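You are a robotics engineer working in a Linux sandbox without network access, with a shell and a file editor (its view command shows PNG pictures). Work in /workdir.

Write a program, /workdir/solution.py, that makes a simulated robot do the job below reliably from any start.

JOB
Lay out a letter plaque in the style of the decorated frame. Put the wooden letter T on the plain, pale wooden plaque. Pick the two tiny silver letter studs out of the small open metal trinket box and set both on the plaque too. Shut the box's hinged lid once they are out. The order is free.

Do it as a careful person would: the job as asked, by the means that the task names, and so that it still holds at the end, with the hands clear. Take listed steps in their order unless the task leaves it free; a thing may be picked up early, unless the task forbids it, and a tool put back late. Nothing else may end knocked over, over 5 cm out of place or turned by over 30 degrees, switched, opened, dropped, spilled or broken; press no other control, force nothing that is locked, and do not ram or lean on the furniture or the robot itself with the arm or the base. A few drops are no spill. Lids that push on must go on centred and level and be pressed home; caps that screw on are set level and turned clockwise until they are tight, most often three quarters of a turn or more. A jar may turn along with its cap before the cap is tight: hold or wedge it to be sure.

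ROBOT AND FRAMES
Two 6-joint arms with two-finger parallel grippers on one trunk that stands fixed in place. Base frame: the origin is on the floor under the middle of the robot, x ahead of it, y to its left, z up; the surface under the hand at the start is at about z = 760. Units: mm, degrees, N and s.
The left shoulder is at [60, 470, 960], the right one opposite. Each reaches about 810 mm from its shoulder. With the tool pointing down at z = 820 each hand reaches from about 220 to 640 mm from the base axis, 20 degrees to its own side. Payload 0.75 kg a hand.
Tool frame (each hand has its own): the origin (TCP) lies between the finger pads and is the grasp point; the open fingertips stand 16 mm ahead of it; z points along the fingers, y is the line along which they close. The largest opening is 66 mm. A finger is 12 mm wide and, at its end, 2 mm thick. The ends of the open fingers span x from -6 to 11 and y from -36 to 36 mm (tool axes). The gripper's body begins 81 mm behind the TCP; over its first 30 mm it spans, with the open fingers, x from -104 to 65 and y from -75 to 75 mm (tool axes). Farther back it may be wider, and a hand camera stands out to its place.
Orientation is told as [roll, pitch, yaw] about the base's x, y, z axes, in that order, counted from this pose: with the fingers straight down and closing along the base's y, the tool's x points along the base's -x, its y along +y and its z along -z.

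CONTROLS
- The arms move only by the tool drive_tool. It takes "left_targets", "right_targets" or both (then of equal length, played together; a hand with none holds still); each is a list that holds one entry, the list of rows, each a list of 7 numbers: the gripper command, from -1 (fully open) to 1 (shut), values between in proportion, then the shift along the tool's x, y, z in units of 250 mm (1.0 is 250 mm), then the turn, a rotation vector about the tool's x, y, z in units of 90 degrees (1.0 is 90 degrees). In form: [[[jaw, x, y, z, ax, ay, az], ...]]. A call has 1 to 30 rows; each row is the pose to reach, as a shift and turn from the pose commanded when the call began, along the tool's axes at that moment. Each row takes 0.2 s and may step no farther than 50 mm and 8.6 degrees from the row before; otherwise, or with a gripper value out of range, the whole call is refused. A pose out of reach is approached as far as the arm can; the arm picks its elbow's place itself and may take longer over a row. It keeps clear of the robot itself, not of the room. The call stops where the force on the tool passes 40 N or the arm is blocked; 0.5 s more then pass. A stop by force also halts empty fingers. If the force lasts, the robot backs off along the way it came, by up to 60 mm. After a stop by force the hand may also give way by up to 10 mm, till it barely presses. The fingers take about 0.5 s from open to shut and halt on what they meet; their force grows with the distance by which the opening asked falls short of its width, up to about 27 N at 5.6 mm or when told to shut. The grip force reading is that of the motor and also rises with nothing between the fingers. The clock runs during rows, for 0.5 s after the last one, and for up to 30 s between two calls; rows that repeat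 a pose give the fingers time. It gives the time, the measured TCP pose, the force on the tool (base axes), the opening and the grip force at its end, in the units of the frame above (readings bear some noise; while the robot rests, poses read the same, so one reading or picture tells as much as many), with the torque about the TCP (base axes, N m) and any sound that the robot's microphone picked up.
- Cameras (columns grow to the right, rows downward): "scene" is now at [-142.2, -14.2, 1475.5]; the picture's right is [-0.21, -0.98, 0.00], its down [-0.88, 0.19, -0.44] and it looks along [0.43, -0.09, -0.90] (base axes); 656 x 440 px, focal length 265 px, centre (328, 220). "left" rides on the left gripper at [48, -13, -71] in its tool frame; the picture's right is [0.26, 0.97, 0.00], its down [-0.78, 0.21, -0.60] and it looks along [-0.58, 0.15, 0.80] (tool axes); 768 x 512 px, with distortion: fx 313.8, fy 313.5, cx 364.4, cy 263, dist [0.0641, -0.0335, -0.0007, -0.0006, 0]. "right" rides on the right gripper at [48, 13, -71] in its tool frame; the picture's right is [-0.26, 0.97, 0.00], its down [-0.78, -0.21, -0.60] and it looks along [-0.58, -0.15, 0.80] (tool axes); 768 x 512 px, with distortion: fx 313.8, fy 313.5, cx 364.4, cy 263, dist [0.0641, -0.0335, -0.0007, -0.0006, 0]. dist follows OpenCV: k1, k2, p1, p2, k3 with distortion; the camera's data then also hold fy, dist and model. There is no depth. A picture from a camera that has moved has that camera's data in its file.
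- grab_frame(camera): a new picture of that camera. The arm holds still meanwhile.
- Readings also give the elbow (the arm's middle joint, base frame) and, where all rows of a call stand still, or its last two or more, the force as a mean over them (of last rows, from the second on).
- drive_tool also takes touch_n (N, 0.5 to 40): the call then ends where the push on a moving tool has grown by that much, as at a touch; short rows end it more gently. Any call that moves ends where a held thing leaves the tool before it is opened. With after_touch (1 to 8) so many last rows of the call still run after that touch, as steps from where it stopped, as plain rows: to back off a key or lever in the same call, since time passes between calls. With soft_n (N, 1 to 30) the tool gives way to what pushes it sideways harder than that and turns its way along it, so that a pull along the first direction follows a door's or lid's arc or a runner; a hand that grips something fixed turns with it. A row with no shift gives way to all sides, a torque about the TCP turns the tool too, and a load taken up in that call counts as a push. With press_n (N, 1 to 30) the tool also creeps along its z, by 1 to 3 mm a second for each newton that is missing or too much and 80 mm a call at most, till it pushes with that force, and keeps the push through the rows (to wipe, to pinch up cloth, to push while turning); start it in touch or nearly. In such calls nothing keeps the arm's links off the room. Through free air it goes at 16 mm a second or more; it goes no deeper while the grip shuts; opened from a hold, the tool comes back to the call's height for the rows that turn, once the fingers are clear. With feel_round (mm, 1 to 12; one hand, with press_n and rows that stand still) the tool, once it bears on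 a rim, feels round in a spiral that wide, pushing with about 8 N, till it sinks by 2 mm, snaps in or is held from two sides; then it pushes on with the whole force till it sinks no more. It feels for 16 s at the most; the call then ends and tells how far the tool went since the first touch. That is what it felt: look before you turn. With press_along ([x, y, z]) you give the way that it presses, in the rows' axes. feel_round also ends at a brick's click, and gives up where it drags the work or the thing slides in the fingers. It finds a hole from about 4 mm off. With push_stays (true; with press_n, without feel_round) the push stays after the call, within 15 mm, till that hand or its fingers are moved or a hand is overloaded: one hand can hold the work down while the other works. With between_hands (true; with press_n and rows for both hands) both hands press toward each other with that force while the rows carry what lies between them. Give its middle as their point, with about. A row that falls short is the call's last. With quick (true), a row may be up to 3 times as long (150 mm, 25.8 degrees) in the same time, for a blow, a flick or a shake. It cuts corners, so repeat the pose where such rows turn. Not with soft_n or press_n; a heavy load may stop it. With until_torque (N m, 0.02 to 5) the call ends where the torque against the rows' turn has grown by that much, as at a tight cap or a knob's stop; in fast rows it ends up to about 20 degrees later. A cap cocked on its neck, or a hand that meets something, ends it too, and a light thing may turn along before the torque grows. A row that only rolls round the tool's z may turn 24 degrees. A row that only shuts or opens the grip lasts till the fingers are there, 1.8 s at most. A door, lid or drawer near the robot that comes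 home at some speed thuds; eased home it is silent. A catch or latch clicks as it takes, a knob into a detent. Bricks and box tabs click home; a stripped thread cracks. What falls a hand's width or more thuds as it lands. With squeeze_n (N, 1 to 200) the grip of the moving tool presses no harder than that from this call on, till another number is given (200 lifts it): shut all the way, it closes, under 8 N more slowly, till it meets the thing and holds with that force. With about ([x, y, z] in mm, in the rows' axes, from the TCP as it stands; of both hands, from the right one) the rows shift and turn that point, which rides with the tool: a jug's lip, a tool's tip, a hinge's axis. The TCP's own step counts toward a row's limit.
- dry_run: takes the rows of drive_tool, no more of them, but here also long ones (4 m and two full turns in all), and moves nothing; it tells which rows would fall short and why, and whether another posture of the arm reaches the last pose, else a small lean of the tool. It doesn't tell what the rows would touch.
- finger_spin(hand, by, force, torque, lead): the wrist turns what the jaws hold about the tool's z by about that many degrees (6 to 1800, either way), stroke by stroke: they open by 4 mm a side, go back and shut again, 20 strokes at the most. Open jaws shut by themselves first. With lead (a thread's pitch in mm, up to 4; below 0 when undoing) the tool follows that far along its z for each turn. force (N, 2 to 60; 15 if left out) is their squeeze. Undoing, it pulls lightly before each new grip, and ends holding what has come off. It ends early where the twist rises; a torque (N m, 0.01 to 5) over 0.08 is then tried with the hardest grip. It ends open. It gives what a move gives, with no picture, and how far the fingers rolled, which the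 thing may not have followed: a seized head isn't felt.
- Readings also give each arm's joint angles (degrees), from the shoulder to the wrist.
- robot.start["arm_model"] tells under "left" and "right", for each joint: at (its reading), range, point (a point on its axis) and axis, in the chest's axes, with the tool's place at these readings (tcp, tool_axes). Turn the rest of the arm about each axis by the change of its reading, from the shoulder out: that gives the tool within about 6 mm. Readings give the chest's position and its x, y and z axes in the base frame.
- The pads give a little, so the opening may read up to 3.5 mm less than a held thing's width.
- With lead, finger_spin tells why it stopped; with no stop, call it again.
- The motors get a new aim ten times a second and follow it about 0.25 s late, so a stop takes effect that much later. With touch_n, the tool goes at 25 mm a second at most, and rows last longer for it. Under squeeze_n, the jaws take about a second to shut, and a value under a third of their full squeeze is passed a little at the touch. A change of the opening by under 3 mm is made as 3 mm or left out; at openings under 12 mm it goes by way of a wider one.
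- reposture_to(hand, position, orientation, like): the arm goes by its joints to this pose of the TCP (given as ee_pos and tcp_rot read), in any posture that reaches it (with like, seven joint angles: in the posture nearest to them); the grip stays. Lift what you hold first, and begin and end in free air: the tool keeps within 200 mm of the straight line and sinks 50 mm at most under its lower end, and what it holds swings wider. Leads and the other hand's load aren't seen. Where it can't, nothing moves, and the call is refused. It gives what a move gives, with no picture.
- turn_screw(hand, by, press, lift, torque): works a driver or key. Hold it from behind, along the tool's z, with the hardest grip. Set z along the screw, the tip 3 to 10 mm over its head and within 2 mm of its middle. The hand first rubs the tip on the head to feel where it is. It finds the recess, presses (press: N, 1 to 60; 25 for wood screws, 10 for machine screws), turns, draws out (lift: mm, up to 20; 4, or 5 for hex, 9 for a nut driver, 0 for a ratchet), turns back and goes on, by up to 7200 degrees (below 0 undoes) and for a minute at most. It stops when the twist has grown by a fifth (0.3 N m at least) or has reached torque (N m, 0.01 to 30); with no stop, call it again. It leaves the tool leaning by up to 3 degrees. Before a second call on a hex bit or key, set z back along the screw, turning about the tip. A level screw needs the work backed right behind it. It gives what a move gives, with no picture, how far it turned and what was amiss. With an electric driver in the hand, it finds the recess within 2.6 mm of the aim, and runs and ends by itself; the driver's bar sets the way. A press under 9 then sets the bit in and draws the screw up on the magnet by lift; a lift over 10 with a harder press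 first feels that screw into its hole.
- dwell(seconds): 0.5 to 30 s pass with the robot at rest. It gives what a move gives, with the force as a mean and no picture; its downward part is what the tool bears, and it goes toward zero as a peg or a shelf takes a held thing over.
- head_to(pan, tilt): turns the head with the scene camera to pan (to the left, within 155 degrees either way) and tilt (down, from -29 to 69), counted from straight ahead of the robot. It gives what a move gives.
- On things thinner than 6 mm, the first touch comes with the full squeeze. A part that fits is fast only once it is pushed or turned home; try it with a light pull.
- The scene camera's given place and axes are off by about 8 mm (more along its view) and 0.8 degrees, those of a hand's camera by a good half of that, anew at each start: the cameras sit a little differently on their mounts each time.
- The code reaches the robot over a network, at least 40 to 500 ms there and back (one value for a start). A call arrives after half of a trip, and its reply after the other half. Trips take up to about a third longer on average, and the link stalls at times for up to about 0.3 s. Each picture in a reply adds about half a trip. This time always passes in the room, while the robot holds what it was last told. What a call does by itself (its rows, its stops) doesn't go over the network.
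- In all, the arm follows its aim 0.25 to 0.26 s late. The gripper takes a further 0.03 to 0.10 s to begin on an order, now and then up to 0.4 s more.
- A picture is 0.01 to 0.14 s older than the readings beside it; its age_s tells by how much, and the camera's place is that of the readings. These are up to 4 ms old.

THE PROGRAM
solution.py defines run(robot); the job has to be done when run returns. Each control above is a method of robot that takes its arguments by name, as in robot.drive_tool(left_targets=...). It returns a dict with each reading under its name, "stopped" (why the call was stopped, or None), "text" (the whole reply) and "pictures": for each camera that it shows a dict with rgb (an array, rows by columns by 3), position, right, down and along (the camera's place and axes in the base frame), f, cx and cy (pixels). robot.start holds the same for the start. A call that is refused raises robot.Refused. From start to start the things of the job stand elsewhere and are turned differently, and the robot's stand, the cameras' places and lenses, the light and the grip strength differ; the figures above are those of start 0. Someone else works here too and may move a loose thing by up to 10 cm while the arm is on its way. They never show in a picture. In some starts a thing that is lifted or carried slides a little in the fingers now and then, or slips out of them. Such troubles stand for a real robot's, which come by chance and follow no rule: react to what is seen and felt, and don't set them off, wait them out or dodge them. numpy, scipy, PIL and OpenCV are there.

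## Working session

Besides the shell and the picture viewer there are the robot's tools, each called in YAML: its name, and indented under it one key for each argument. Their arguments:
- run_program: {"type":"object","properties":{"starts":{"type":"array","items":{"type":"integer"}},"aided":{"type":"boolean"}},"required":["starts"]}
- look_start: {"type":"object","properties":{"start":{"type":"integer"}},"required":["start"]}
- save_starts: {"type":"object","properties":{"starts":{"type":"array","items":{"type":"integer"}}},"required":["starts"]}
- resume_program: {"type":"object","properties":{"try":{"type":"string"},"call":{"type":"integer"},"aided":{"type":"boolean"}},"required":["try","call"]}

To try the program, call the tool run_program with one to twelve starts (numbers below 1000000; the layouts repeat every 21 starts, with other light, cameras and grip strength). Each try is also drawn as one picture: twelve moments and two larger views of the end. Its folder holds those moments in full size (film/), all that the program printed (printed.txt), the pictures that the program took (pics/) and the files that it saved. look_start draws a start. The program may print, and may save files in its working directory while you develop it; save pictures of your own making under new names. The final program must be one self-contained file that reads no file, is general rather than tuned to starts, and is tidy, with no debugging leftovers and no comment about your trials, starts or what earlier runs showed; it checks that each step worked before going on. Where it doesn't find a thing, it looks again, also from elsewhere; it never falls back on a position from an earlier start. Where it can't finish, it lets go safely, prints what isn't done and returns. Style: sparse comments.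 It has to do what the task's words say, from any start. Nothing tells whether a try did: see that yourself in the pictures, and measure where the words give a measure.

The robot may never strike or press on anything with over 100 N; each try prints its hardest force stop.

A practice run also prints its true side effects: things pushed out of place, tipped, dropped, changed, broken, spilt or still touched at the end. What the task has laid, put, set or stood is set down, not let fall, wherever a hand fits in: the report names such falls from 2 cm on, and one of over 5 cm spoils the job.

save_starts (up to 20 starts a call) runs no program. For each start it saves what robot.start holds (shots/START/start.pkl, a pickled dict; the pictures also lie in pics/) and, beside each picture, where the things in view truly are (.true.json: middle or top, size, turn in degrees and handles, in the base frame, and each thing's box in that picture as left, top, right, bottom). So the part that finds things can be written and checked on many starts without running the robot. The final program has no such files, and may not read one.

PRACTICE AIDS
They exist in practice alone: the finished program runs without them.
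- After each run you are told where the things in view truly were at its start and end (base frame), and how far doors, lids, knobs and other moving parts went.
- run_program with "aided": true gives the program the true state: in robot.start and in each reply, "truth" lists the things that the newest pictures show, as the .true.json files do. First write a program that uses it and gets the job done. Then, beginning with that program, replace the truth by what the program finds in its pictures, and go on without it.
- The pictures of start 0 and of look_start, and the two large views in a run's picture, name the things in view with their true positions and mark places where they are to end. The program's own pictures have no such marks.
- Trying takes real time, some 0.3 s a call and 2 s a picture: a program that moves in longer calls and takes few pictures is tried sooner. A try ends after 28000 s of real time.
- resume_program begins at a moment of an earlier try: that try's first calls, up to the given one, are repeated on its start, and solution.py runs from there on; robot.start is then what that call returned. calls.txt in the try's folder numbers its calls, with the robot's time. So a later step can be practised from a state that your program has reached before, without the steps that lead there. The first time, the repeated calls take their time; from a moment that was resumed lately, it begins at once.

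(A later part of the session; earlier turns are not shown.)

```bash
cd /workdir && cat mk.sh && wc -l src/*.py && md5sum solution.py solution_v13.py && cat src/a_geom.py src/b_vision.py
```

```text
#!/bin/bash
# ./mk.sh [extra dev files]: builds solution.py
cd /workdir; python - "$@" <<'P'
import sys
parts=['src/a_geom.py','src/b_vision.py','src/c_arm.py','src/d_job.py']+sys.argv[1:]
open('solution.py','w').write('\n\n\n'.join(open(p).read().strip('\n') for p in parts)+'\n')
P
python -m py_compile solution.py
   87 src/a_geom.py
  300 src/b_vision.py
  274 src/c_arm.py
  370 src/d_job.py
 1031 total
8275f5f14195530952986456853f1c75  solution.py
8275f5f14195530952986456853f1c75  solution_v13.py
"""Lay out the letter plaque: the T and both studs onto the plaque, then shut the trinket box.

The arms' readings are off by several degrees, so every step is steered by the hand's own
camera, which is first located from the fingertips and levelled from the plaque's outline.
"""
import contextlib
import itertools

import cv2
import numpy as np
from scipy.ndimage import map_coordinates
from scipy.spatial.transform import Rotation

UP = np.array([0., 0., 1.])
DOWN = np.diag([-1., 1., -1.])
TABLE = 760.
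PLAQUE_TOP = TABLE + 12
BOX_FLOOR = TABLE + 9
LEANING = TABLE + 8.5  # about the middle of a thing that leans on the plaque's edge
HINGE_OUT, HINGE_Z, LID_OPEN = 36.8, TABLE + 21, 105.
STUD_RADIUS, STUD_HEIGHT = 6.5, 3.
LETTER_BALANCE = 8.6  # from the T's middle to its centre of mass
PINCH = np.array([2.5, 0., 16.2])  # middle of the fingertips, tool frame
FULL_OPENING = 66.
STEADY = np.diag([.01, .01, .1]) ** 2  # the doubt about a camera that a fit is not to move
ASKEW = np.diag([15., 15., 4.]) ** 2  # the doubt that lets a fit follow a leaning thing
CARRY, ABOVE_ALL, HIGH = TABLE + 37, TABLE + 125, TABLE + 195


class Failed(Exception):
    pass


def turn(vector):
    return Rotation.from_rotvec(vector, degrees=True).as_matrix()


def rotvec(R):
    return Rotation.from_matrix(R).as_rotvec(degrees=True)


def unit(v):
    return v / (np.linalg.norm(v, axis=-1, keepdims=True) + 1e-12)


def wrap(angle, period=360):
    return (angle + period / 2) % period - period / 2


def heading(yaw):
    return np.array([np.cos(np.radians(yaw)), np.sin(np.radians(yaw)), 0.])


def bearing(v):
    return np.degrees(np.arctan2(v[1], v[0]))


def at_height(p, z):
    return np.array([p[0], p[1], z], float)


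def gap(a, b):
    return np.hypot(a[0] - b[0], a[1] - b[1])


def attitude(yaw, lean=(0., 0., 0.)):
    """Fingers down and the camera looking towards yaw, then leant by a level rotation vector."""
    return turn(lean) @ turn(UP * yaw) @ DOWN


def yaw_and_lean(R):
    axis = np.cross(-UP, R[:, 2])
    lean = unit(axis) * np.degrees(np.arctan2(np.linalg.norm(axis), -R[2, 2]))
    return bearing(-turn(-lean) @ R[:, 0]), lean


def solve(misfit, x, mean, prior, scale, rounds=4):
    """Gauss-Newton with Cauchy weights on the misfits; prior is an information matrix."""
    for _ in range(rounds):
        r = misfit(x)
        J = np.stack([(misfit(x + d) - r) / .01 for d in .01 * np.eye(len(x))], 1)
        w = 1 / (1 + (r / scale) ** 2)
        info = J.T @ (J * w[:, None]) + prior
        x = x - np.linalg.solve(info, J.T @ (w * r) + prior @ (x - mean))
    return x, misfit(x), info


# ---------------------------------------------------------------- seeing

class Shape:
    """A flat outline, counter-clockwise. A pose is (x, y, yaw, height of what it lies on)."""

    def __init__(self, name, corners, height, period, channel, step):
        self.name, self.corners = name, np.array(corners, float)
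        self.height, self.period, self.channel = height, period, channel
        self.radius = np.linalg.norm(self.corners, axis=1).max()
        points, along = [], []
        for a, b in zip(self.corners, np.roll(self.corners, -1, 0)):
            length = np.linalg.norm(b - a)
            for t in np.linspace(1.8, length - 1.8, round(length / step)):
                points.append([*(a + unit(b - a) * t), 0.])
                along.append([*unit(b - a), 0.])
        self.points, self.along = np.array(points), np.array(along)
        self.out = np.cross(self.along, UP)

    def image(self, view, base):
        """Colour sets a thing off from the desk; on the plaque only its shading does."""
        return getattr(view, self.channel) if base < PLAQUE_TOP else view.light

    def outline(self, pose):
        R = turn(UP * pose[2]).T
        return self.points @ R + at_height(pose, pose[3] + self.height), self.along @ R, self.out @ R

    def inside(self, pose, point):
        """How far a point lies inside the outline; negative outside."""
        local = turn(UP * -pose[2]) @ at_height(np.subtract(point[:2], pose[:2]), 0)
        return cv2.pointPolygonTest(self.corners.astype(np.float32), (float(local[0]), float(local[1])), True)


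PLAQUE = Shape('the plaque', [(60, 42.5), (-60, 42.5), (-60, -42.5), (60, -42.5)], 12., 180, 'pale', 4.)
LETTER = Shape('the letter T', [(35, -25), (35, 25), (20, 25), (20, 8), (-35, 8), (-35, -8), (20, -8), (20, -25)],
               8., 360, 'pale', 2.5)
BOX = Shape('the box', [38 * heading(a)[:2] for a in np.arange(22.5, 360, 45)], 20., 45, 'drab', 2.5)


def lid_outline(box, angle=LID_OPEN):
    """The open lid's edge; the box's yaw points to its hinge."""
    n = heading(box[2])
    cos, sin = heading(angle)[:2]
    R = np.stack([n * cos - UP * sin, np.cross(UP, n), n * sin + UP * cos])
    hinge = at_height(box, HINGE_Z) + HINGE_OUT * n
    return hinge + (1.05 * BOX.points - [42, 0, 2.7]) @ R, BOX.along @ R, BOX.out @ R


def lid_points(box):
    """Points on the open lid and its knob."""
    edge = lid_outline(box)[0]
    middle = edge.mean(0)
    return np.vstack([edge, (edge + middle) / 2, middle + 17 * heading(box[2])])


class View:
    def __init__(self, picture):
        self.rgb = np.asarray(picture['rgb'], np.float32)
        axes = np.stack([picture['right'], picture['down'], picture['along']], 1)
        self.pose = np.array(picture['position'], float), Rotation.from_matrix(axes).as_matrix()
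        self.focal = np.array([picture['f'], picture.get('fy', picture['f'])])
        self.centre = np.array([picture['cx'], picture['cy']])
        self.dist = np.zeros(5) if picture.get('dist') is None else picture['dist']
        r, g, b = cv2.split(cv2.GaussianBlur(self.rgb, (0, 0), .7) + 4)
        # Colour ratios hardly change in shadow; the desk is a strong orange.
        self.pale = (g + .7 * b) / r
        self.drab = ((g + b) / 2 - r) / (r + 60) * 1.5
        self.dark = -r / 255
        self.light = 1.5 * np.log(r + g + b + 20)
        self.free = np.zeros(r.shape, np.float32)
        self.free[4:-4, 4:-4] = 1

    def project(self, X, pose=None):
        p, R = pose or self.pose
        q = (X - p) @ R
        z = np.maximum(q[..., 2], 1.)
        x, y = q[..., 0] / z, q[..., 1] / z
        r2 = np.minimum(x * x + y * y, 2.6)
        k1, k2, p1, p2, k3 = self.dist
        k = 1 + r2 * (k1 + r2 * (k2 + r2 * k3))
        bent = [x * k + 2 * p1 * x * y + p2 * (r2 + 2 * x * x), y * k + p1 * (r2 + 2 * y * y) + 2 * p2 * x * y]
        return np.stack(bent, -1) * self.focal + self.centre

    @staticmethod
    def sample(image, uv):
        return map_coordinates(image, [uv[..., 1], uv[..., 0]], order=1)

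    def hide(self, X, pose=None):
        hull = cv2.convexHull(np.clip(self.project(X, pose), -9999, 9999).astype(np.int32))
        cv2.fillConvexPoly(self.free, hull, 0)
        cv2.polylines(self.free, [hull], True, 0, 7)

    def from_above(self, image, centre, z, half, res):
        """The level plane z as seen from above: columns run along x, rows along y."""
        g = np.arange(-round(half / res), round(half / res) + 1) * res
        X = np.stack(np.broadcast_arrays(centre[0] + g[None, :], centre[1] + g[:, None], z), -1)
        u, v = cv2.split(self.project(X).astype(np.float32))
        return cv2.remap(image, u, v, cv2.INTER_LINEAR), cv2.remap(self.free, u, v, cv2.INTER_LINEAR) > .99, g

    def edges(self, image, outline, reach, pose=None, least=.05):
        """For each outline point, the nearby place where the image drops outwards."""
        X, along, out = outline
        u = self.project(X, pose)
        t = unit(self.project(X + .5 * along, pose) - u)
        n = t[:, ::-1] * [1, -1]
        n *= np.sign(((self.project(X + .5 * out, pose) - u) * n).sum(1))[:, None]
        s = np.arange(-reach - 1, reach + 1.01, .5)
        uv = u[:, None] + n[:, None] * s[None, :, None]
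        value = sum(self.sample(image, uv + k * t[:, None]) for k in (-1.5, 0, 1.5)) / 3
        free = self.sample(self.free, uv) > .99
        drop = (value[:, :-4] - value[:, 4:]) * (free[:, :-4] & free[:, 4:])
        k = (drop * (1 - .3 * (s[2:-2] / reach) ** 2)).argmax(1)
        i, j = np.arange(len(u)), np.clip(k, 1, drop.shape[1] - 2)
        a, b, c = drop[i, j - 1], drop[i, j], drop[i, j + 1]
        offset = s[2:-2][j] + .5 * np.clip(.5 * (a - c) / np.minimum(a - 2 * b + c, -1e-9), -1, 1)
        seen = free[:, len(s) // 2 - 3] & free[:, len(s) // 2 + 3]
        return u + n * offset[:, None], n, seen & (b > least) & (j == k), seen


def finger_outline():
    """The silhouette of the open fingertips, tool frame."""
    X, along, out = [], [], []
    for s in (-1, 1):
        front, back = (np.array([x, s * (FULL_OPENING / 2 + .3), PINCH[2]]) for x in (7.5, -2.4))
        for origin, step, span, outward in (
                (back, front - back, (.15, .85), (0, 0, 1)),
                (front + [0, 2 * s, 0], np.array([.24, .335 * s, -1]), (2, 24), (1, s, 0)),
                (back, np.array([-.33, .09 * s, -1]), (2, 34), (-1, 0, 0))):
            for t in np.linspace(*span, 13):
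                X.append(origin + t * step)
                along.append(unit(step))
                out.append(outward)
    return np.array(X), np.array(along), np.array(out, float)


def fit_mount(view, mount):
    """The camera's true place on the hand, and the share of the fingers' outline that agrees."""
    outline = finger_outline()
    prior = np.diag(np.array([6, 6, 6, .3, .3, .3]) ** -2.)

    def pose(x):
        return mount[0] + x[:3], turn(x[3:]) @ mount[1]

    fits = []
    for slide in (0, -7, 7, -14, 14):
        x = np.r_[slide * mount[1][:, 2], 0, 0, 0]
        for reach in (24, 16, 10, 6, 3, 3):
            e, n, ok, _ = view.edges(view.dark, outline, reach, pose(x))
            x, r, _ = solve(lambda x: ((view.project(outline[0][ok], pose(x)) - e[ok]) * n[ok]).sum(1),
                            x, 0, prior, max(.5, reach / 5))
        fits.append((pose(x), (abs(r) < 1).sum() / len(ok)))
        if fits[-1][1] > .92:
            break
    return max(fits, key=lambda fit: fit[1])


def hide_fingers(view, mount, opening):
    for s in (-1, 1):
        def cut(z, xs, ys):
            return [(x, s * (opening / 2 + y), z) for x in xs for y in ys]

        tip, middle = cut(PINCH[2], (-2.4, 7.5), (0, 2.3)), cut(-18, (-14, 15.8), (3, 14))
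        root = cut(-45, (-23, 23), (5, 26))
        for part in (tip + middle, middle + root, cut(-28, (-17, 18), (4, 24)) + root + cut(-45, (-20, 20), (50,))):
            view.hide(np.array(part, float), mount)


def candidates(view, shape, centre, half, base, count, res=2.):
    """The poses within half of centre at which the picture's gradients best follow the outline."""
    image, free, g = view.from_above(shape.image(view, base), centre, base + shape.height, half + shape.radius, res)
    free = cv2.erode(free.astype(np.uint8), np.ones((3, 3)))
    slopes = [cv2.Sobel(image, cv2.CV_32F, i, 1 - i, scale=.125) * free for i in (1, 0)]
    slopes = [cv2.GaussianBlur(s / (np.hypot(*slopes) + .03), (0, 0), 1.2) for s in slopes]
    r = int(shape.radius / res) + 2
    yaws = np.arange(0, shape.period, 7.5)
    scores = np.zeros((len(yaws), *image.shape), np.float32)
    for score, yaw in zip(scores, yaws):
        X, _, out = shape.outline((0, 0, yaw, 0))
        for k, slope in enumerate(slopes):
            kernel = np.zeros((2 * r + 1, 2 * r + 1), np.float32)
            np.add.at(kernel, tuple(np.round(X[:, 1::-1] / res).astype(int).T + r), -out[:, k] / len(X))
            score += cv2.filter2D(slope, -1, kernel, borderType=cv2.BORDER_CONSTANT)
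    scores *= np.hypot(g[:, None], g[None, :]) < half
    found = []
    for _ in range(count):
        k, i, j = np.unravel_index(scores.argmax(), scores.shape)
        found.append(np.array([centre[0] + g[j], centre[1] + g[i], yaws[k], base]))
        scores[abs(wrap(yaws - yaws[k], shape.period)) < 25, max(i - 5, 0):i + 6, max(j - 5, 0):j + 6] = 0
    return found


class Fit:
    """An outline fitted to a picture, together with the camera's tilt about pivot and its height."""

    def __init__(self, view, shape, guess, pivot, doubt, reaches=(16, 10, 6, 4, 3), spread=50.):
        def camera(x):
            R = turn([x[3], x[4], 0.])
            return pivot + UP * x[5] + R @ (view.pose[0] - pivot), R @ view.pose[1]

        def outline(x):
            return shape.outline((*x[:3], guess[3]))

        blur = 1.8 ** 2  # px^2 a point; the errors along one side are not independent
        prior = np.eye(6) / spread ** 2 * blur
        prior[3:, 3:] = np.linalg.inv(doubt) * blur
        x = mean = np.r_[guess[:3], 0, 0, 0]
        for reach in reaches:
            e, n, ok, seen = view.edges(shape.image(view, guess[3]), outline(x), reach, camera(x))
            x, r, info = solve(lambda x: ((view.project(outline(x)[0][ok], camera(x)) - e[ok]) * n[ok]).sum(1),
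                               x, mean, prior, max(.7, reach / 4))
        cov = np.linalg.inv(info) * blur
        self.pose, self.camera = np.r_[x[:3], guess[3]], camera(x)
        self.correction, self.doubt = x[3:], cov[3:, 3:]
        self.seen = seen.mean()
        self.match = (abs(r) < 1.2).sum() / max(seen.sum(), 1)
        self.score = self.match * self.seen ** .5
        self.plausible = x[3:] @ np.linalg.solve(doubt, x[3:]) < 30
        self.firm = self.plausible and self.seen > .3 and np.diag(np.linalg.inv(info[:3, :3])).max() * blur < 2


def locate(view, shape, near, half, pivot, doubt):
    """The fit of a shape that still lies at the pose near, else the best within half of it, or None."""
    fit = Fit(view, shape, near, pivot, doubt, spread=4.)
    if fit.plausible and fit.match > .8 and fit.seen > .2 and gap(fit.pose, near) < 12:
        return fit
    fits = [fit] + [Fit(view, shape, guess, pivot, doubt) for guess in candidates(view, shape, near, half, near[3], 4)]
    return max((f for f in fits if f.firm and f.match > .65), key=lambda f: f.score, default=None)


def best_fit(view, shape, near, half, base, doubt, reaches):
    fits = [Fit(view, shape, guess, at_height(guess, base + shape.height), doubt, reaches)
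            for guess in candidates(view, shape, near, half, base, 4, 1.5)]
    return max(fits, key=lambda fit: fit.score)


def find_leaning(view, shape, near, half, expected=False):
    fit = best_fit(view, shape, near, half, LEANING, ASKEW, (16, 10, 6, 4, 3))
    sure = fit.match > .5 if expected else fit.match > .74 and np.hypot(*fit.correction[:2]) > 6
    return fit.pose if sure and fit.seen > .45 else None


def find_lid(view, box):
    """The box's pose with its yaw towards the hinge, or None if no open lid shows."""
    def agreement(pose, angle):
        outline = lid_outline(pose, angle)
        e, _, ok, _ = view.edges(view.dark, outline, 4, least=.08)
        return (ok * (1 - (np.linalg.norm(e - view.project(outline[0]), axis=1) / 6) ** 2)).mean()

    poses = [box + [0, 0, k, 0] for k in range(0, 360, 45)]
    scores = [max(agreement(pose, angle) for angle in range(75, 112, 2)) for pose in poses]
    return poses[np.argmax(scores)] if max(scores) > .48 else None


def pinkness(rgb, free, res):
    """How much pinker a stud-sized disc is than what lies round it; on the box's mottled floor only hue tells."""
    k = np.arange(-round(11 / res), round(11 / res) + 1) * res
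    radius, angle = np.hypot(k[:, None], k[None, :]), np.degrees(np.arctan2(k[:, None], k[None, :]))

    def hue(region):
        kernel = (region / region.sum()).astype(np.float32)
        share = cv2.filter2D(free, -1, kernel)
        total = abs(cv2.filter2D(rgb * free[..., None], -1, kernel))
        red, green, blue = cv2.split(total / (share[..., None] + 1e-3) + 2)
        return (red + blue) / (2 * green), share

    disc, round_it = radius < STUD_RADIUS - .3, (radius > STUD_RADIUS + .8) & (radius < 10.5)
    whole, share = hue(disc)
    whole_step, steps = whole - hue(round_it)[0], []
    for a in range(0, 360, 60):
        sector = abs(wrap(angle - a)) <= 45
        inner, outer = hue(disc & sector & (radius > 3)), hue(round_it & sector)
        steps.append(np.where((inner[1] > .3) & (outer[1] > .3), inner[0] - outer[0], whole_step))
    return (np.mean(steps, 0) + np.sort(steps, 0)[1]) / 2 * (share > .6)


def roundness(rgb, free, res, on_desk):
    """The share of a stud-sized circle that shows as an edge. Studs may glare, but on the desk pale spots are paint."""
    light = cv2.GaussianBlur(np.log(rgb[..., 1 if on_desk else 2] + 8), (0, 0), .75 / res)
    dx, dy = (cv2.Sobel(light, cv2.CV_32F, i, 1 - i, scale=.125 / res) for i in (1, 0))
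    slope, agree, seen = np.hypot(dx, dy) + 1e-6, 0., 0.
    for a in range(0, 360, 10):
        out = heading(a)[:2]
        rise = dx * out[0] + dy * out[1]
        vote = np.dstack([np.clip((rise if on_desk else abs(rise)) / .1, 0, 1) * (rise / slope) ** 16 * free, free])
        vote = np.max([np.roll(vote, -np.round(out[::-1] * r / res).astype(int), (0, 1)) for r in (5.5, 6, 6.5, 7)], 0)
        agree, seen = agree + vote[..., 0], seen + vote[..., 1]
    return agree / np.maximum(seen, 28)


def find_studs(view, centre, half, base, expected=False, res=.5):
    """The studs that lie at that height within half of centre, the clearest first."""
    rgb, free, g = view.from_above(view.rgb, centre, base + STUD_HEIGHT - .5, half + 12, res)
    patch = rgb, free.astype(np.float32), res
    score, least = (pinkness(*patch), .075) if base == BOX_FLOOR else (roundness(*patch, base == TABLE), .6)
    score = cv2.GaussianBlur(score, (0, 0), .5 / res) * (np.hypot(g[:, None], g[None, :]) < half)
    found = []
    while score.max() > least * (.75 if expected else 1):
        i, j = np.unravel_index(score.argmax(), score.shape)
        found.append(np.array([centre[0] + g[j], centre[1] + g[i], base]))
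        score[np.hypot(g[:, None] - g[i], g[None, :] - g[j]) < 11] = 0
    return found
```

```bash
cd /workdir && cat src/c_arm.py
```

```text
# ---------------------------------------------------------------- moving

class Chain:
    """An arm's kinematics in the frame of its readings."""
    JOINTS = [0, 1, 3, 4, 5, 6]

    def __init__(self, start, side):
        model = start['arm_model'][side]
        chest, origin = np.array(start['chest axes']), np.array(start['chest position'])
        self.rest = np.array(model['at'])[self.JOINTS]
        self.points = np.array(model['point'])[self.JOINTS] @ chest + origin
        self.axes = unit(np.array(model['axis'])[self.JOINTS] @ chest)
        self.tcp = model['tcp'] @ chest + origin
        self.tool = Rotation.from_matrix((model['tool_axes'] @ chest).T).as_matrix()

    def forward(self, q):
        R, t, axes, points = np.eye(3), np.zeros(3), [], []
        for axis, point, D in zip(self.axes, self.points, turn(self.axes * (q - self.rest)[:, None])):
            axes.append(R @ axis)
            points.append(R @ point + t)
            R, t = R @ D, t + R @ (point - D @ point)
        p = R @ self.tcp + t
        return p, R @ self.tool, np.c_[np.radians(np.cross(axes, p - points)), axes].T

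    def inverse(self, p, R, q):
        for _ in range(40):
            at, axes, J = self.forward(q)
            error = np.r_[p - at, rotvec(R @ axes.T)]
            if abs(error).max() < .01:
                return q
            step = np.linalg.solve(J.T @ J + 1e-3 * np.eye(6), J.T @ error)
            q = q + step * min(1, 10 / abs(step).max())
        raise Failed('a pose is out of reach')


def clearance(pose, opening, points, load=0.):
    """The least distance from the points to the fingers, a held thing of that radius, the camera and the body."""
    x, y, z = ((points - pose[0]) @ attitude(*pose[1:])).T
    up, y = -z, abs(y)
    parts = ((abs(x + .045 * up) - 5 - .285 * up, y - opening / 2 - 2.3 - .36 * up, -up),
             (np.hypot(x, y) - load, abs(up - 4) - 4),
             (abs(x - 50) - 28, y - 42, 68 - up),
             (abs(x + 22) - 85, y - 75, 97 - up))
    return min((np.linalg.norm(np.maximum(d, 0), axis=0) + np.minimum(np.max(d, 0), 0)).min() for d in parts)


def raised(pose, height):
    return pose[0] + UP * height, *pose[1:]


class Arm:
    """Poses are those of the fingertips, as (tip, yaw, lean), corrected by what the camera saw."""
    TRAIL = np.array([.15, 1.2, .35, .1, .15, .15])  # degrees by which friction holds each joint back
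    AT_REST = np.array([0, .6, 0, 0, 0, 0])
    REACH, WRIST = 566., 216.  # with a straighter elbow, friction reads as a large force

    def __init__(self, robot, side):
        self.robot, self.side, self.reply = robot, side, robot.start
        self.chain = Chain(robot.start, side)
        self.shoulder = self.chain.points[1]
        self.trail = self.AT_REST
        self.grip = FULL_OPENING
        self.load = None  # the hull of what is held, tool frame
        self.tilt, self.shift = np.eye(3), np.zeros(3)
        self.doubt = np.diag([5., 5., 6.]) ** 2
        self.calibrated = self.parked = False
        (p, R), (eye, axes) = self.reading(), View(robot.start['pictures'][side]).pose
        self.mount = R.T @ (eye - p), R.T @ axes
        self.view = self.source = self.last_held = None

    def reading(self):
        R = Rotation.from_euler('xyz', self.reply[self.side + '_tcp_rot'], degrees=True).as_matrix()
        return np.array(self.reply[self.side + '_ee_pos']), R @ DOWN

    def joints(self):
        return self.chain.inverse(*self.reading(), np.array(self.reply[self.side + '_joint angles'])[Chain.JOINTS])

    def tool(self):
        p, R = self.reading()
        return p + self.shift, self.tilt @ R

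    @property
    def pose(self):
        p, R = self.tool()
        return p + R @ PINCH, *yaw_and_lean(R)

    @property
    def tip(self):
        return self.pose[0]

    @property
    def opening(self):
        return self.reply[self.side + '_grip_width']

    def outward(self, point):
        return bearing(point[:2] - self.shoulder[:2])

    def twist(self, tip, yaw):
        """The last joint's share of a yaw."""
        return wrap(yaw - self.outward(tip))

    def reaches(self, pose):
        wrist = pose[0] - self.shift - self.WRIST * self.tilt.T @ attitude(*pose[1:])[:, 2]
        return np.linalg.norm(wrist - self.shoulder) < self.REACH

    def first_in_reach(self, point, pose_for):
        axis = np.cross(heading(self.outward(point)), UP)
        for angle in range(0, 37, 2):
            pose = pose_for(axis * angle)
            if self.reaches(pose) or np.linalg.norm(pose[2]) > 35:
                break
        return pose

    def stance(self, tip, yaw, lean=0.):
        """That pose, leant outwards no more than reaching it takes."""
        return self.first_in_reach(tip, lambda more: (tip, yaw, lean + more))

    def vantage(self, point, z, yaw):
        """A pose at height z from which the point shows above the fingertips, or beside what they hold."""
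        aside = 0 if self.load is None else .55 * np.sign(self.mount[0][1])

        def pose_for(lean):
            R = attitude(yaw, lean)
            eye, ray = R @ (self.mount[0] - PINCH), R @ self.mount[1] @ [aside, -.3, 1]
            return point - eye - ray * (point[2] - z - eye[2]) / ray[2], yaw, lean

        return self.first_in_reach(point, pose_for)

    def between(self, a, b, t):
        tip = a[0] + t * (b[0] - a[0])
        twist = (1 - t) * self.twist(*a[:2]) + t * self.twist(*b[:2])
        return tip, self.outward(tip) + twist, (1 - t) * a[2] + t * b[2]

    def drive(self, rows):
        rows = [[1 - 2 * self.grip / FULL_OPENING, *map(float, row)] for row in rows]
        self.reply = self.robot.drive_tool(**{self.side + '_targets': [rows]})
        return self.reply['stopped']

        if opening != self.grip:
            self.grip, self.load = opening, None
            self.drive(np.zeros((4, 6)))

    def grasp(self, pose, hull, least, most):
        self.set_grip(0)
        if not least < self.opening < most:
            raise Failed('the grasp missed')
        self.load = PINCH + (hull - pose[0]) @ attitude(*pose[1:])
        self.source, self.last_held = pose, self.tip

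    def follow(self, path):
        """Runs through the poses, one a row, leading each joint by its friction. Tells of a stop."""
        start, q, trail = self.pose, self.joints(), self.trail
        aims = [q + self.TRAIL * trail]
        for tip, yaw, lean in path:
            R = attitude(yaw, lean)
            q, before = self.chain.inverse(tip - R @ PINCH - self.shift, self.tilt.T @ R, q), q
            trail = np.clip(trail + (q - before) / .1, -1, 1)
            aims.append(q + self.TRAIL * trail)
        poses = [self.chain.forward(aim)[:2] for aim in aims + aims[-1:]]
        self.parked = False
        for i in range(0, len(poses) - 1, 30):
            p0, R0 = poses[i]
            rows = [np.r_[(p - p0) @ R0 / 250, rotvec(R0.T @ R) / 90] for p, R in poses[i + 1:i + 31]]
            stop = self.drive(rows)
            if stop:
                break
        self.trail = self.AT_REST if stop else trail
        travel = np.linalg.norm(self.tip - start[0]) + abs(wrap(self.pose[1] - start[1]))
        self.doubt = self.doubt + np.diag([1., 1., 3.]) * travel / 200
        if self.load is not None:
            if stop:
                self.drive(np.zeros((4, 6)))
            self.last_held = self.tip
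            if self.opening < 7:
                self.load = None
                raise Failed('it slipped out of the fingers')
        return stop

    def line(self, pose, pace):
        here = self.pose
        swing = abs(self.twist(*pose[:2]) - self.twist(*here[:2])) + abs(self.outward(pose[0]) - self.outward(here[0]))
        rows = max(np.linalg.norm(pose[0] - here[0]) / pace, (swing + np.linalg.norm(pose[2] - here[2])) / 3.5)
        t = np.linspace(0, 1, int(rows) + 3)[1:]
        return [self.between(here, pose, s) for s in t * t * (3 - 2 * t)]

    def go(self, pose, pace=12., within=9.):
        for _ in range(3):
            stop = self.follow(self.line(pose, pace))
            if stop:
                pace /= 2
            elif np.linalg.norm(self.tip - pose[0]) < within:
                return
        if stop:
            raise Failed('the hand was blocked')

    def lift(self, z):
        tip, yaw, lean = self.pose
        if tip[2] < z - 6:
            self.go(self.stance(at_height(tip, z), yaw, lean))

    def hop(self, pose):
        """Goes there over the top of the open lid."""
        z = max(ABOVE_ALL, self.tip[2], pose[0][2])
        self.lift(z)
        if pose[0][2] < z - 12:
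            self.go(self.stance(at_height(pose[0], z), *pose[1:]), 20., 20.)
        self.go(pose, 20.)

    def touch(self, pose):
        """Lowers the tip to the pose in short steps until it stalls; tells how far above the pose."""
        owed, corner = 0., 5 * np.sin(np.radians(np.linalg.norm(pose[2])))
        for _ in range(30):
            tip = self.tip
            above = tip[2] - corner - pose[0][2]
            step = np.clip(.4 * above, 2.5, 9)
            aim = at_height(pose[0] if above > 3 and not owed else tip, tip[2] - step)
            self.follow(self.line((aim, *pose[1:]), 5.))
            sunk = tip[2] - self.tip[2]
            owed = owed + step - sunk if sunk < .5 * step else 0.
            if above < -16 or sunk < .8 and owed > (3.5 if above < 3 else 8):
                if pose[0][2] + above < TABLE + 5:
                    self.ease(owed)
                return above - sunk
        raise Failed('the hand did not come down')

    def ease(self, push):
        """Takes the push off the desk, on which a closing finger would jam."""
        here = self.pose
        self.follow(self.line(raised(here, max(push - 1.5, 2)), 5.))
        if self.tip[2] > here[0][2] + 1.2:
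            self.follow(self.line(raised(here, .5), 5.))

    def park(self):
        if not self.parked:
            self.lift(ABOVE_ALL)
            tip, yaw, _ = self.pose
            self.go(self.stance(at_height(tip, max(tip[2], 990)), yaw), 20., 20.)
            self.go((np.array([300., np.sign(self.shoulder[1]) * 420, 1005.]), 0., np.zeros(3)), 20., 20.)
            self.parked = True

    def let_go(self):
        """Puts what is still held back where it lay, or failing that straight down, and raises the open hand."""
        if self.load is not None:
            (tip, yaw, lean), source, self.source = self.pose, self.source, None
            if source:
                self.hop(raised(source, 30))
            self.touch(source or self.stance(at_height(tip, PLAQUE_TOP), yaw, lean))
        if self.grip == 0:
            self.set_grip(self.opening + 9)
        self.lift(ABOVE_ALL)
        self.set_grip(FULL_OPENING)

    def picture(self):
        return View(self.robot.grab_frame(camera=self.side)['pictures'][self.side])

    def look(self):
        self.view = view = self.picture()
        hide_fingers(view, self.mount, self.opening)
        if self.load is not None:
            view.hide(self.load, self.mount)
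        p, R = self.tool()
        view.pose = p + R @ self.mount[0], R @ self.mount[1]
        return view

    def see(self, shape, near, half):
        """Where the shape lies, or None. Its outline also corrects the hand's tilt and height."""
        fit = locate(self.look(), shape, near, half, self.tool()[0], self.doubt)
        if fit:
            self.view.pose = fit.camera
            self.tilt = turn([*fit.correction[:2], 0.]) @ self.tilt
            self.shift[2] += fit.correction[2]
            self.doubt = fit.doubt
            return fit.pose
```

```bash
cd /workdir && sed -n 1,420p src/d_job.py
```

```text
# ---------------------------------------------------------------- the job

def ring(centre, radius, count=12):
    return np.array([centre + radius * heading(a) for a in np.arange(0, 360, 360 / count)])


class Job:
    def __init__(self, robot):
        self.robot = robot
        self.left, self.right = Arm(robot, 'left'), Arm(robot, 'right')
        self.where = {}
        self.studs = []  # those that lie well on the plaque
        self.partings = []  # where studs last left the hand
        self.letter_laid = self.lid_shut = False
        self.setbacks = self.lid_misses = 0

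    @property
    def variation(self):
        """A turn of the hand that differs after each setback, so that no attempt repeats the last."""
        return (0, 25, -25)[self.setbacks % 3]

    def survey(self, shape):
        """Poses at which the head camera may see the shape, the likeliest first."""
        self.left.park()
        self.right.park()
        self.robot.head_to(pan=0, tilt=52)
        view = View(self.robot.grab_frame(camera='scene')['pictures']['scene'])
        return [Fit(view, shape, guess, view.pose[0], STEADY, (3, 2, 2)).pose
                for guess in candidates(view, shape, (400, 0), 400, TABLE, 3, 2.5)]

    def bring(self, arm, place, z=ABOVE_ALL, swing=0.):
        """Takes the hand's camera to where it sees the place."""
        (self.right if arm is self.left else self.left).park()
        arm.hop(arm.vantage(at_height(place, PLAQUE_TOP), z, arm.outward(place) + swing + self.variation))

    def calibrate(self, arm):
        """Locates the hand's camera, then ties the arm's readings to the plaque as the head camera sees it."""
        arm.set_grip(FULL_OPENING)
        for attempt, swing in enumerate((0, 40, -40, 0, 40, -40)):
            plaque = self.survey(PLAQUE)[attempt // 3]
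            self.bring(arm, plaque, ABOVE_ALL + 20 if attempt < 3 else HIGH, swing)
            mount, share = fit_mount(arm.picture(), arm.mount)
            if share < .9 - .05 * attempt:
                continue
            arm.mount = mount
            seen = arm.see(PLAQUE, plaque, 60)
            if seen is None or abs(wrap(plaque[2] - seen[2], 180)) > 15:
                continue
            arm.tilt = turn(UP * wrap(plaque[2] - seen[2], 180)) @ arm.tilt
            self.bring(arm, seen, ABOVE_ALL, swing)
            seen = arm.see(PLAQUE, np.r_[seen[:2], plaque[2:]], 60)
            if seen is not None and gap(seen, plaque) < 35:
                arm.shift[:2] += (plaque - seen)[:2]
                arm.calibrated, self.where[PLAQUE] = True, np.r_[plaque[:2], seen[2:]]
                return
        raise Failed('the plaque was not found')

    def find(self, arm, shape):
        """Looks where the shape was last seen, from elsewhere, and, if empty-handed, where the head camera suggests."""
        def leads():
            yield self.where[shape], ABOVE_ALL, 0
            yield self.where[shape], HIGH, 35
            if arm.load is None:
                yield from ((near, HIGH, 0) for near in self.survey(shape))

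        if not arm.calibrated:
            self.calibrate(arm)
        for near, z, swing in leads():
            if not arm.reaches(arm.stance(at_height(near, PLAQUE_TOP), 0.)):
                continue
            self.bring(arm, near, z, swing)
            pose = arm.see(shape, near, 130)
            if pose is not None and (gap(pose, near) > 25 or z > ABOVE_ALL):
                self.bring(arm, pose, ABOVE_ALL, swing)
                pose = arm.see(shape, pose, 40)
            if pose is not None:
                self.where[shape] = pose
                return pose
        raise Failed(shape.name + ' was not found')

    def track(self, arm, shape):
        """A new look at close range, at something that should not have moved."""
        was = self.where[shape]
        pose = find_leaning(arm.look(), shape, was, 15, expected=True) if was[3] == LEANING else arm.see(shape, was, 15)
        if pose is None or gap(pose, was) > 15 or abs(wrap(pose[2] - was[2], shape.period)) > 12:
            raise Failed(shape.name + ' is not where it was')
        pose[2] = was[2] + wrap(pose[2] - was[2], shape.period)
        self.where[shape] = pose
        return pose

    def find_box(self):
        """The open box, its yaw towards the hinge, and the studs in it."""
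        was = self.where[BOX]
        pose = self.find(self.right, BOX)
        box = find_lid(self.right.view, pose)
        self.lid_misses = self.lid_misses + 1 if box is None else 0
        if box is None:
            self.where[BOX] = was
            self.lid_shut = self.lid_misses >= 3  # open from none of three sides
            raise Failed('the open lid was not found')
        self.where[BOX] = box
        return box, find_studs(self.right.view, box, 27, BOX_FLOOR)[:2 - len(self.studs) // 2]

    def get_bearings(self):
        for shape in (LETTER, BOX):
            self.where[shape] = self.survey(shape)[0]
        self.find_box()
        return True

    def obstacles(self, shapes=(), studs=()):
        """Points on the box, its open lid, and these shapes and studs."""
        rim, _, out = BOX.outline(self.where[BOX])
        points = [rim, rim - 3 * out, lid_points(self.where[BOX])]
        for shape in shapes:
            edge, _, out = shape.outline(self.where[shape])
            points += [edge, edge - 4 * out, edge - 8 * out]
        return np.vstack(points + [ring(stud + UP * STUD_HEIGHT, STUD_RADIUS) for stud in studs])

    def carry(self, arm, goal, radius):
        """Takes the load to above the goal, low and round the lid, so that a slip is only a short fall."""
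        arm.lift(CARRY)
        points, start, box = self.obstacles(), arm.pose, self.where[BOX]
        end = arm.stance(at_height(goal[0], CARRY), *goal[1:])
        needed = min(10, *(clearance(p, 16, points, radius) - 1 for p in (start, end)))
        corners = [arm.stance(p, goal[1]) for p in ring(at_height(box, CARRY) + 50 * heading(box[2]), 90 + radius)]
        ways = [(start, *way, end) for n in range(3) for way in itertools.permutations(filter(arm.reaches, corners), n)]
        for way in sorted(ways, key=lambda way: sum(gap(a[0], b[0]) for a, b in zip(way, way[1:]))):
            if all(clearance(arm.between(a, b, t), 16, points, radius) > needed
                   for a, b in zip(way, way[1:]) for t in np.linspace(0, 1, 13)):
                for pose in way[1:]:
                    arm.go(pose)
                return
        arm.hop(end)

    def set_down(self, arm, goal, radius, opening):
        """Carries the load to a pose on the plaque, which may be moved meanwhile, and lets go there."""
        was = self.where[PLAQUE]

        def moved():
            now = self.where[PLAQUE]
            angle = wrap(now[2] - was[2], 180)
            R = turn(UP * angle)
            return arm.stance(at_height(now, 0) + R @ (goal[0] - at_height(was, 0)), goal[1] + angle, R @ goal[2])

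        self.carry(arm, goal, radius)
        try:
            self.track(arm, PLAQUE)
        except Failed:
            self.find(arm, PLAQUE)
            arm.hop(raised(moved(), 30))
            with contextlib.suppress(Failed):
                self.track(arm, PLAQUE)
        arm.touch(moved())
        arm.set_grip(opening)

    def inspect(self, arm):
        """Notes what lies well on the plaque. Gives the T's pose if it is on it, and ill-placed studs."""
        plaque = self.find(arm, PLAQUE)
        view = arm.view
        best = best_fit(view, LETTER, plaque, 85, PLAQUE_TOP, STEADY, (5, 3, 3))
        letter, perched = None, []
        if best.score > .62 and PLAQUE.inside(plaque, best.pose[:3] + LETTER_BALANCE * heading(best.pose[2])) > -3:
            letter = self.where[LETTER] = best.pose
            perched = [s for s in find_studs(view, letter, 45, PLAQUE_TOP + LETTER.height)
                       if LETTER.inside(letter, s) > 0]
        self.letter_laid = letter is not None and min(PLAQUE.inside(plaque, p) for p in LETTER.outline(letter)[0]) > -1
        lying = [s for s in find_studs(view, plaque, 75, PLAQUE_TOP)
                 if PLAQUE.inside(plaque, s) > 0 and all(gap(s, p) > 9 for p in perched)]
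        good = [PLAQUE.inside(plaque, s) > 5 and LETTER.inside(self.where[LETTER], s) < -4 for s in lying]
        self.studs = [s for s, ok in zip(lying, good) if ok]
        return letter, perched + [s for s, ok in zip(lying, good) if not ok]

    def find_letter(self, on_plaque):
        """The T's pose: leaning on the plaque's edge after a fall, flat on the plaque, or on the desk."""
        near = self.where[LETTER]
        if PLAQUE.inside(self.where[PLAQUE], near) > -LETTER.radius:
            self.bring(self.left, near)
            leaning = find_leaning(self.left.look(), LETTER, near, 60)
            if leaning is not None:
                return leaning
        if on_plaque is not None:
            return on_plaque
        near[3] = TABLE
        return self.find(self.left, LETTER)

    def plan_letter(self, letter, plaque):
        """Grasp and release poses that keep the T level and lay it square to the plaque, leaning least."""
        arm, options = self.left, []
        beside, ahead = self.obstacles([PLAQUE] * int(letter[3] < PLAQUE_TOP)), self.obstacles(studs=self.studs)
        for flip, angle, slide, hold in itertools.product((0, 180), range(0, 360, 45), (0, -15, 15), (0, -22)):
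            yaw = plaque[2] + angle
            ends = ((at_height(letter, letter[3]) + hold * heading(letter[2]), letter[2] + flip),
                    (at_height(plaque, PLAQUE_TOP) + slide * heading(plaque[2]) + hold * heading(yaw), yaw + flip))
            twists = [arm.twist(*end) for end in ends]
            for lean in sorted(range(-36, 37, 3), key=abs):
                grasp, release = ((tip, yaw, lean * np.cross(heading(yaw), UP)) for tip, yaw in ends)
                if max(map(abs, twists)) < 150 and arm.reaches(grasp) and arm.reaches(release):
                    room = min(clearance(grasp, 36, beside), clearance(release, 30, ahead, LETTER.radius - hold), 12)
                    cost = (abs(lean) + .2 * max(-lean, 0) + .3 * abs(slide) - .6 * hold - 4 * room
                            + {90: 0, 0: 8}.get(angle % 180, 25)
                            + .02 * abs(twists[0] - twists[1]) + .02 * max(map(abs, twists)))
                    options.append((cost, grasp, release, hold, 36 if clearance(grasp, 36, beside) > 2 else 25))
                    break
        if not options:
            raise Failed('the letter T is out of reach')
        return min(options, key=lambda option: option[0])[1:]

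    def lay_letter(self):
        arm = self.left
        on_plaque = self.inspect(arm)[0]
        if self.letter_laid:
            return True
        letter = self.where[LETTER] = self.find_letter(on_plaque)
        grasp, release, hold, opening = self.plan_letter(letter, self.where[PLAQUE])
        arm.set_grip(opening)
        arm.hop(raised(grasp, 55))
        for height in (28, 18):
            now = self.track(arm, LETTER)
            pose = at_height(now, now[3]) + hold * heading(now[2]), grasp[1] + now[2] - letter[2], grasp[2]
            arm.go(raised(pose, height))
        if arm.touch(pose) > 5:
            raise Failed('a finger landed on the letter T')
        edge, _, out = LETTER.outline(now)
        arm.grasp(pose, np.vstack([edge + 3 * out - UP * depth for depth in (0, LETTER.height)]), 13, 19)
        try:
            self.set_down(arm, release, LETTER.radius - hold, 30)
        finally:
            arm.let_go()
            self.where[LETTER] = np.r_[arm.last_held[:2], letter[2:]]

    def plan_stud(self):
        """The release pose on the plaque with the most room about it, leaning least."""
        arm, plaque, points, options = self.right, self.where[PLAQUE], self.obstacles([LETTER], self.studs), []
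        for u, v in itertools.product(range(-42, 43, 3), range(-24, 25, 3)):
            spot = at_height(plaque, PLAQUE_TOP) + turn(UP * plaque[2]) @ [u, v, 0]
            free = min([-LETTER.inside(self.where[LETTER], spot)] + [gap(spot, s) - STUD_RADIUS for s in self.studs])
            if free < 14:
                continue
            for swing in (0, -30, 30, -60, 60):
                pose = arm.stance(spot, arm.outward(spot) + swing)
                lean = np.linalg.norm(pose[2])
                room = min(clearance(pose, 21, points), clearance(raised(pose, 30), 21, points), 9)
                merit = (4 * room - max(gap(spot, plaque), 30) + .5 * min(free, 22)
                         - lean * (.5 + abs(swing) / 120) - abs(swing) / 20 - 20 * (not arm.reaches(pose)))
                options.append((merit, pose))
        if not options:
            raise Failed('no room on the plaque')
        return max(options, key=lambda option: option[0])[1]

    def find_dropped_stud(self):
        """Searches the desk where studs left the hand, round the box and the plaque, and then farther out."""
        arm = self.right
        places = self.partings + [self.where[BOX], self.where[PLAQUE]]
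        wider = [(p, 0) for place in places[:2] for p in ring(at_height(place, TABLE), 100, 6)]
        for place, swing in list(itertools.product(places, (-20, 50))) + wider:
            self.bring(arm, place, ABOVE_ALL, swing)
            view = arm.look()
            view.hide(lid_points(self.where[BOX]))
            for shape in (BOX, PLAQUE):
                view.hide(shape.outline(self.where[shape])[0])
            for stud in find_studs(view, place, 85, TABLE):
                if arm.reaches(arm.stance(stud, 0.)):
                    return stud
        raise Failed('a stud was not found')

    def pick_stud(self, stud, others):
        arm = self.right
        points = self.obstacles({TABLE: [PLAQUE], PLAQUE_TOP: [LETTER]}.get(stud[2], []), others)
        poses = [arm.stance(stud, yaw) for yaw in arm.outward(stud) + np.arange(-140, 141, 5)]
        liked = self.where[BOX][2] + self.variation
        pose = max(poses, key=lambda p: min(clearance(p, 21, points), 7) - abs(wrap(p[1] - liked)) / 50)
        arm.set_grip(21)
        arm.hop(raised(pose, 48))
        for height in (26, 16):
            if stud[2] == BOX_FLOOR:
                self.track(arm, BOX)
            else:
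                arm.look()
            seen = find_studs(arm.view, pose[0], 12 if stud[2] == TABLE else 9, stud[2], expected=True)
            if not seen:
                raise Failed('the stud is not where it was')
            pose = seen[0], *pose[1:]
            arm.go(raised(pose, height))
        if arm.touch(pose) > 6:
            raise Failed('a finger landed beside the stud')
        arm.grasp(pose, ring(pose[0] + 2 * UP, 8), 8, 14)

    def lay_stud(self):
        astray = self.inspect(self.right)[1]
        inside = [] if self.lid_shut else self.find_box()[1]
        if len(self.studs) >= 2 and not inside:
            return True
        release = self.plan_stud()
        studs = inside or astray or [self.find_dropped_stud()]
        self.pick_stud(studs[0], studs[1:] + self.studs)
        try:
            self.set_down(self.right, release, STUD_RADIUS, 21)
        finally:
            self.right.let_go()
            self.partings = [self.right.last_held] + self.partings[:2]

    def shut_lid(self):
        if self.lid_shut:
            return True
        arm, (box, inside) = self.right, self.find_box()
        if inside:
            raise Failed('a stud is still in the box')

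        def behind(angle, off):
            """The pose that far off the lid's outside, near its free edge."""
            cos, sin = heading(angle)[:2]
            return arm.stance(at_height(box, HINGE_Z) + heading(box[2]) * (HINGE_OUT - 58 * cos + off * sin)
                              + UP * (58 * sin + off * cos), box[2])

        arm.set_grip(0)
        arm.hop(behind(LID_OPEN, 24))
        arm.go(behind(LID_OPEN, 12), 4.)
        arm.follow([behind(angle, 8) for angle in np.arange(LID_OPEN, 12, -3.5)])
        pressed = abs(arm.touch(behind(0, 7.5))) < 5
        arm.lift(ABOVE_ALL)
        arm.set_grip(FULL_OPENING)
        self.bring(arm, box)
        self.lid_shut = pressed and find_lid(arm.look(), box) is None
        if not self.lid_shut:
            raise Failed('the lid did not shut')
        return True

    def review(self):
        self.inspect(self.right)
        return True

    def undone(self):
        return [text for done, text in ((self.letter_laid, 'the letter T is not on the plaque'),
                                        (len(self.studs) >= 2, 'the studs are not both on the plaque'),
                                        (self.lid_shut, 'the lid is not shut')) if not done]

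    def clear_hands(self, park=False):
        for arm in (self.left, self.right):
            for _ in range(2):
                try:
                    arm.let_go()
                    if park:
                        arm.park()
                    break
                except (Failed, self.robot.Refused) as why:
                    print('Clearing the', arm.side, 'hand:', why)

    def achieve(self, step, tries):
        """A step looks first and tells whether its goal holds; if not, it works towards it once."""
        for _ in range(tries):
            try:
                if step():
                    return True
            except (Failed, self.robot.Refused) as why:
                print('Setback:', why)
                self.setbacks += 1
                self.clear_hands()
        return False


def run(robot):
    job = Job(robot)
    if job.achieve(job.get_bearings, 3):
        for _ in range(2):
            for step, tries in ((job.lay_letter, 6), (job.lay_stud, 8), (job.shut_lid, 3), (job.review, 2)):
                job.achieve(step, tries)
            if not job.undone():
                break
    job.clear_hands(park=True)
    print('Not done: ' + '; '.join(job.undone()) if job.undone() else 'Done.')
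```

```bash
cd /workdir && sed -n '421,$p' src/d_job.py
```

```text
(no output)
```

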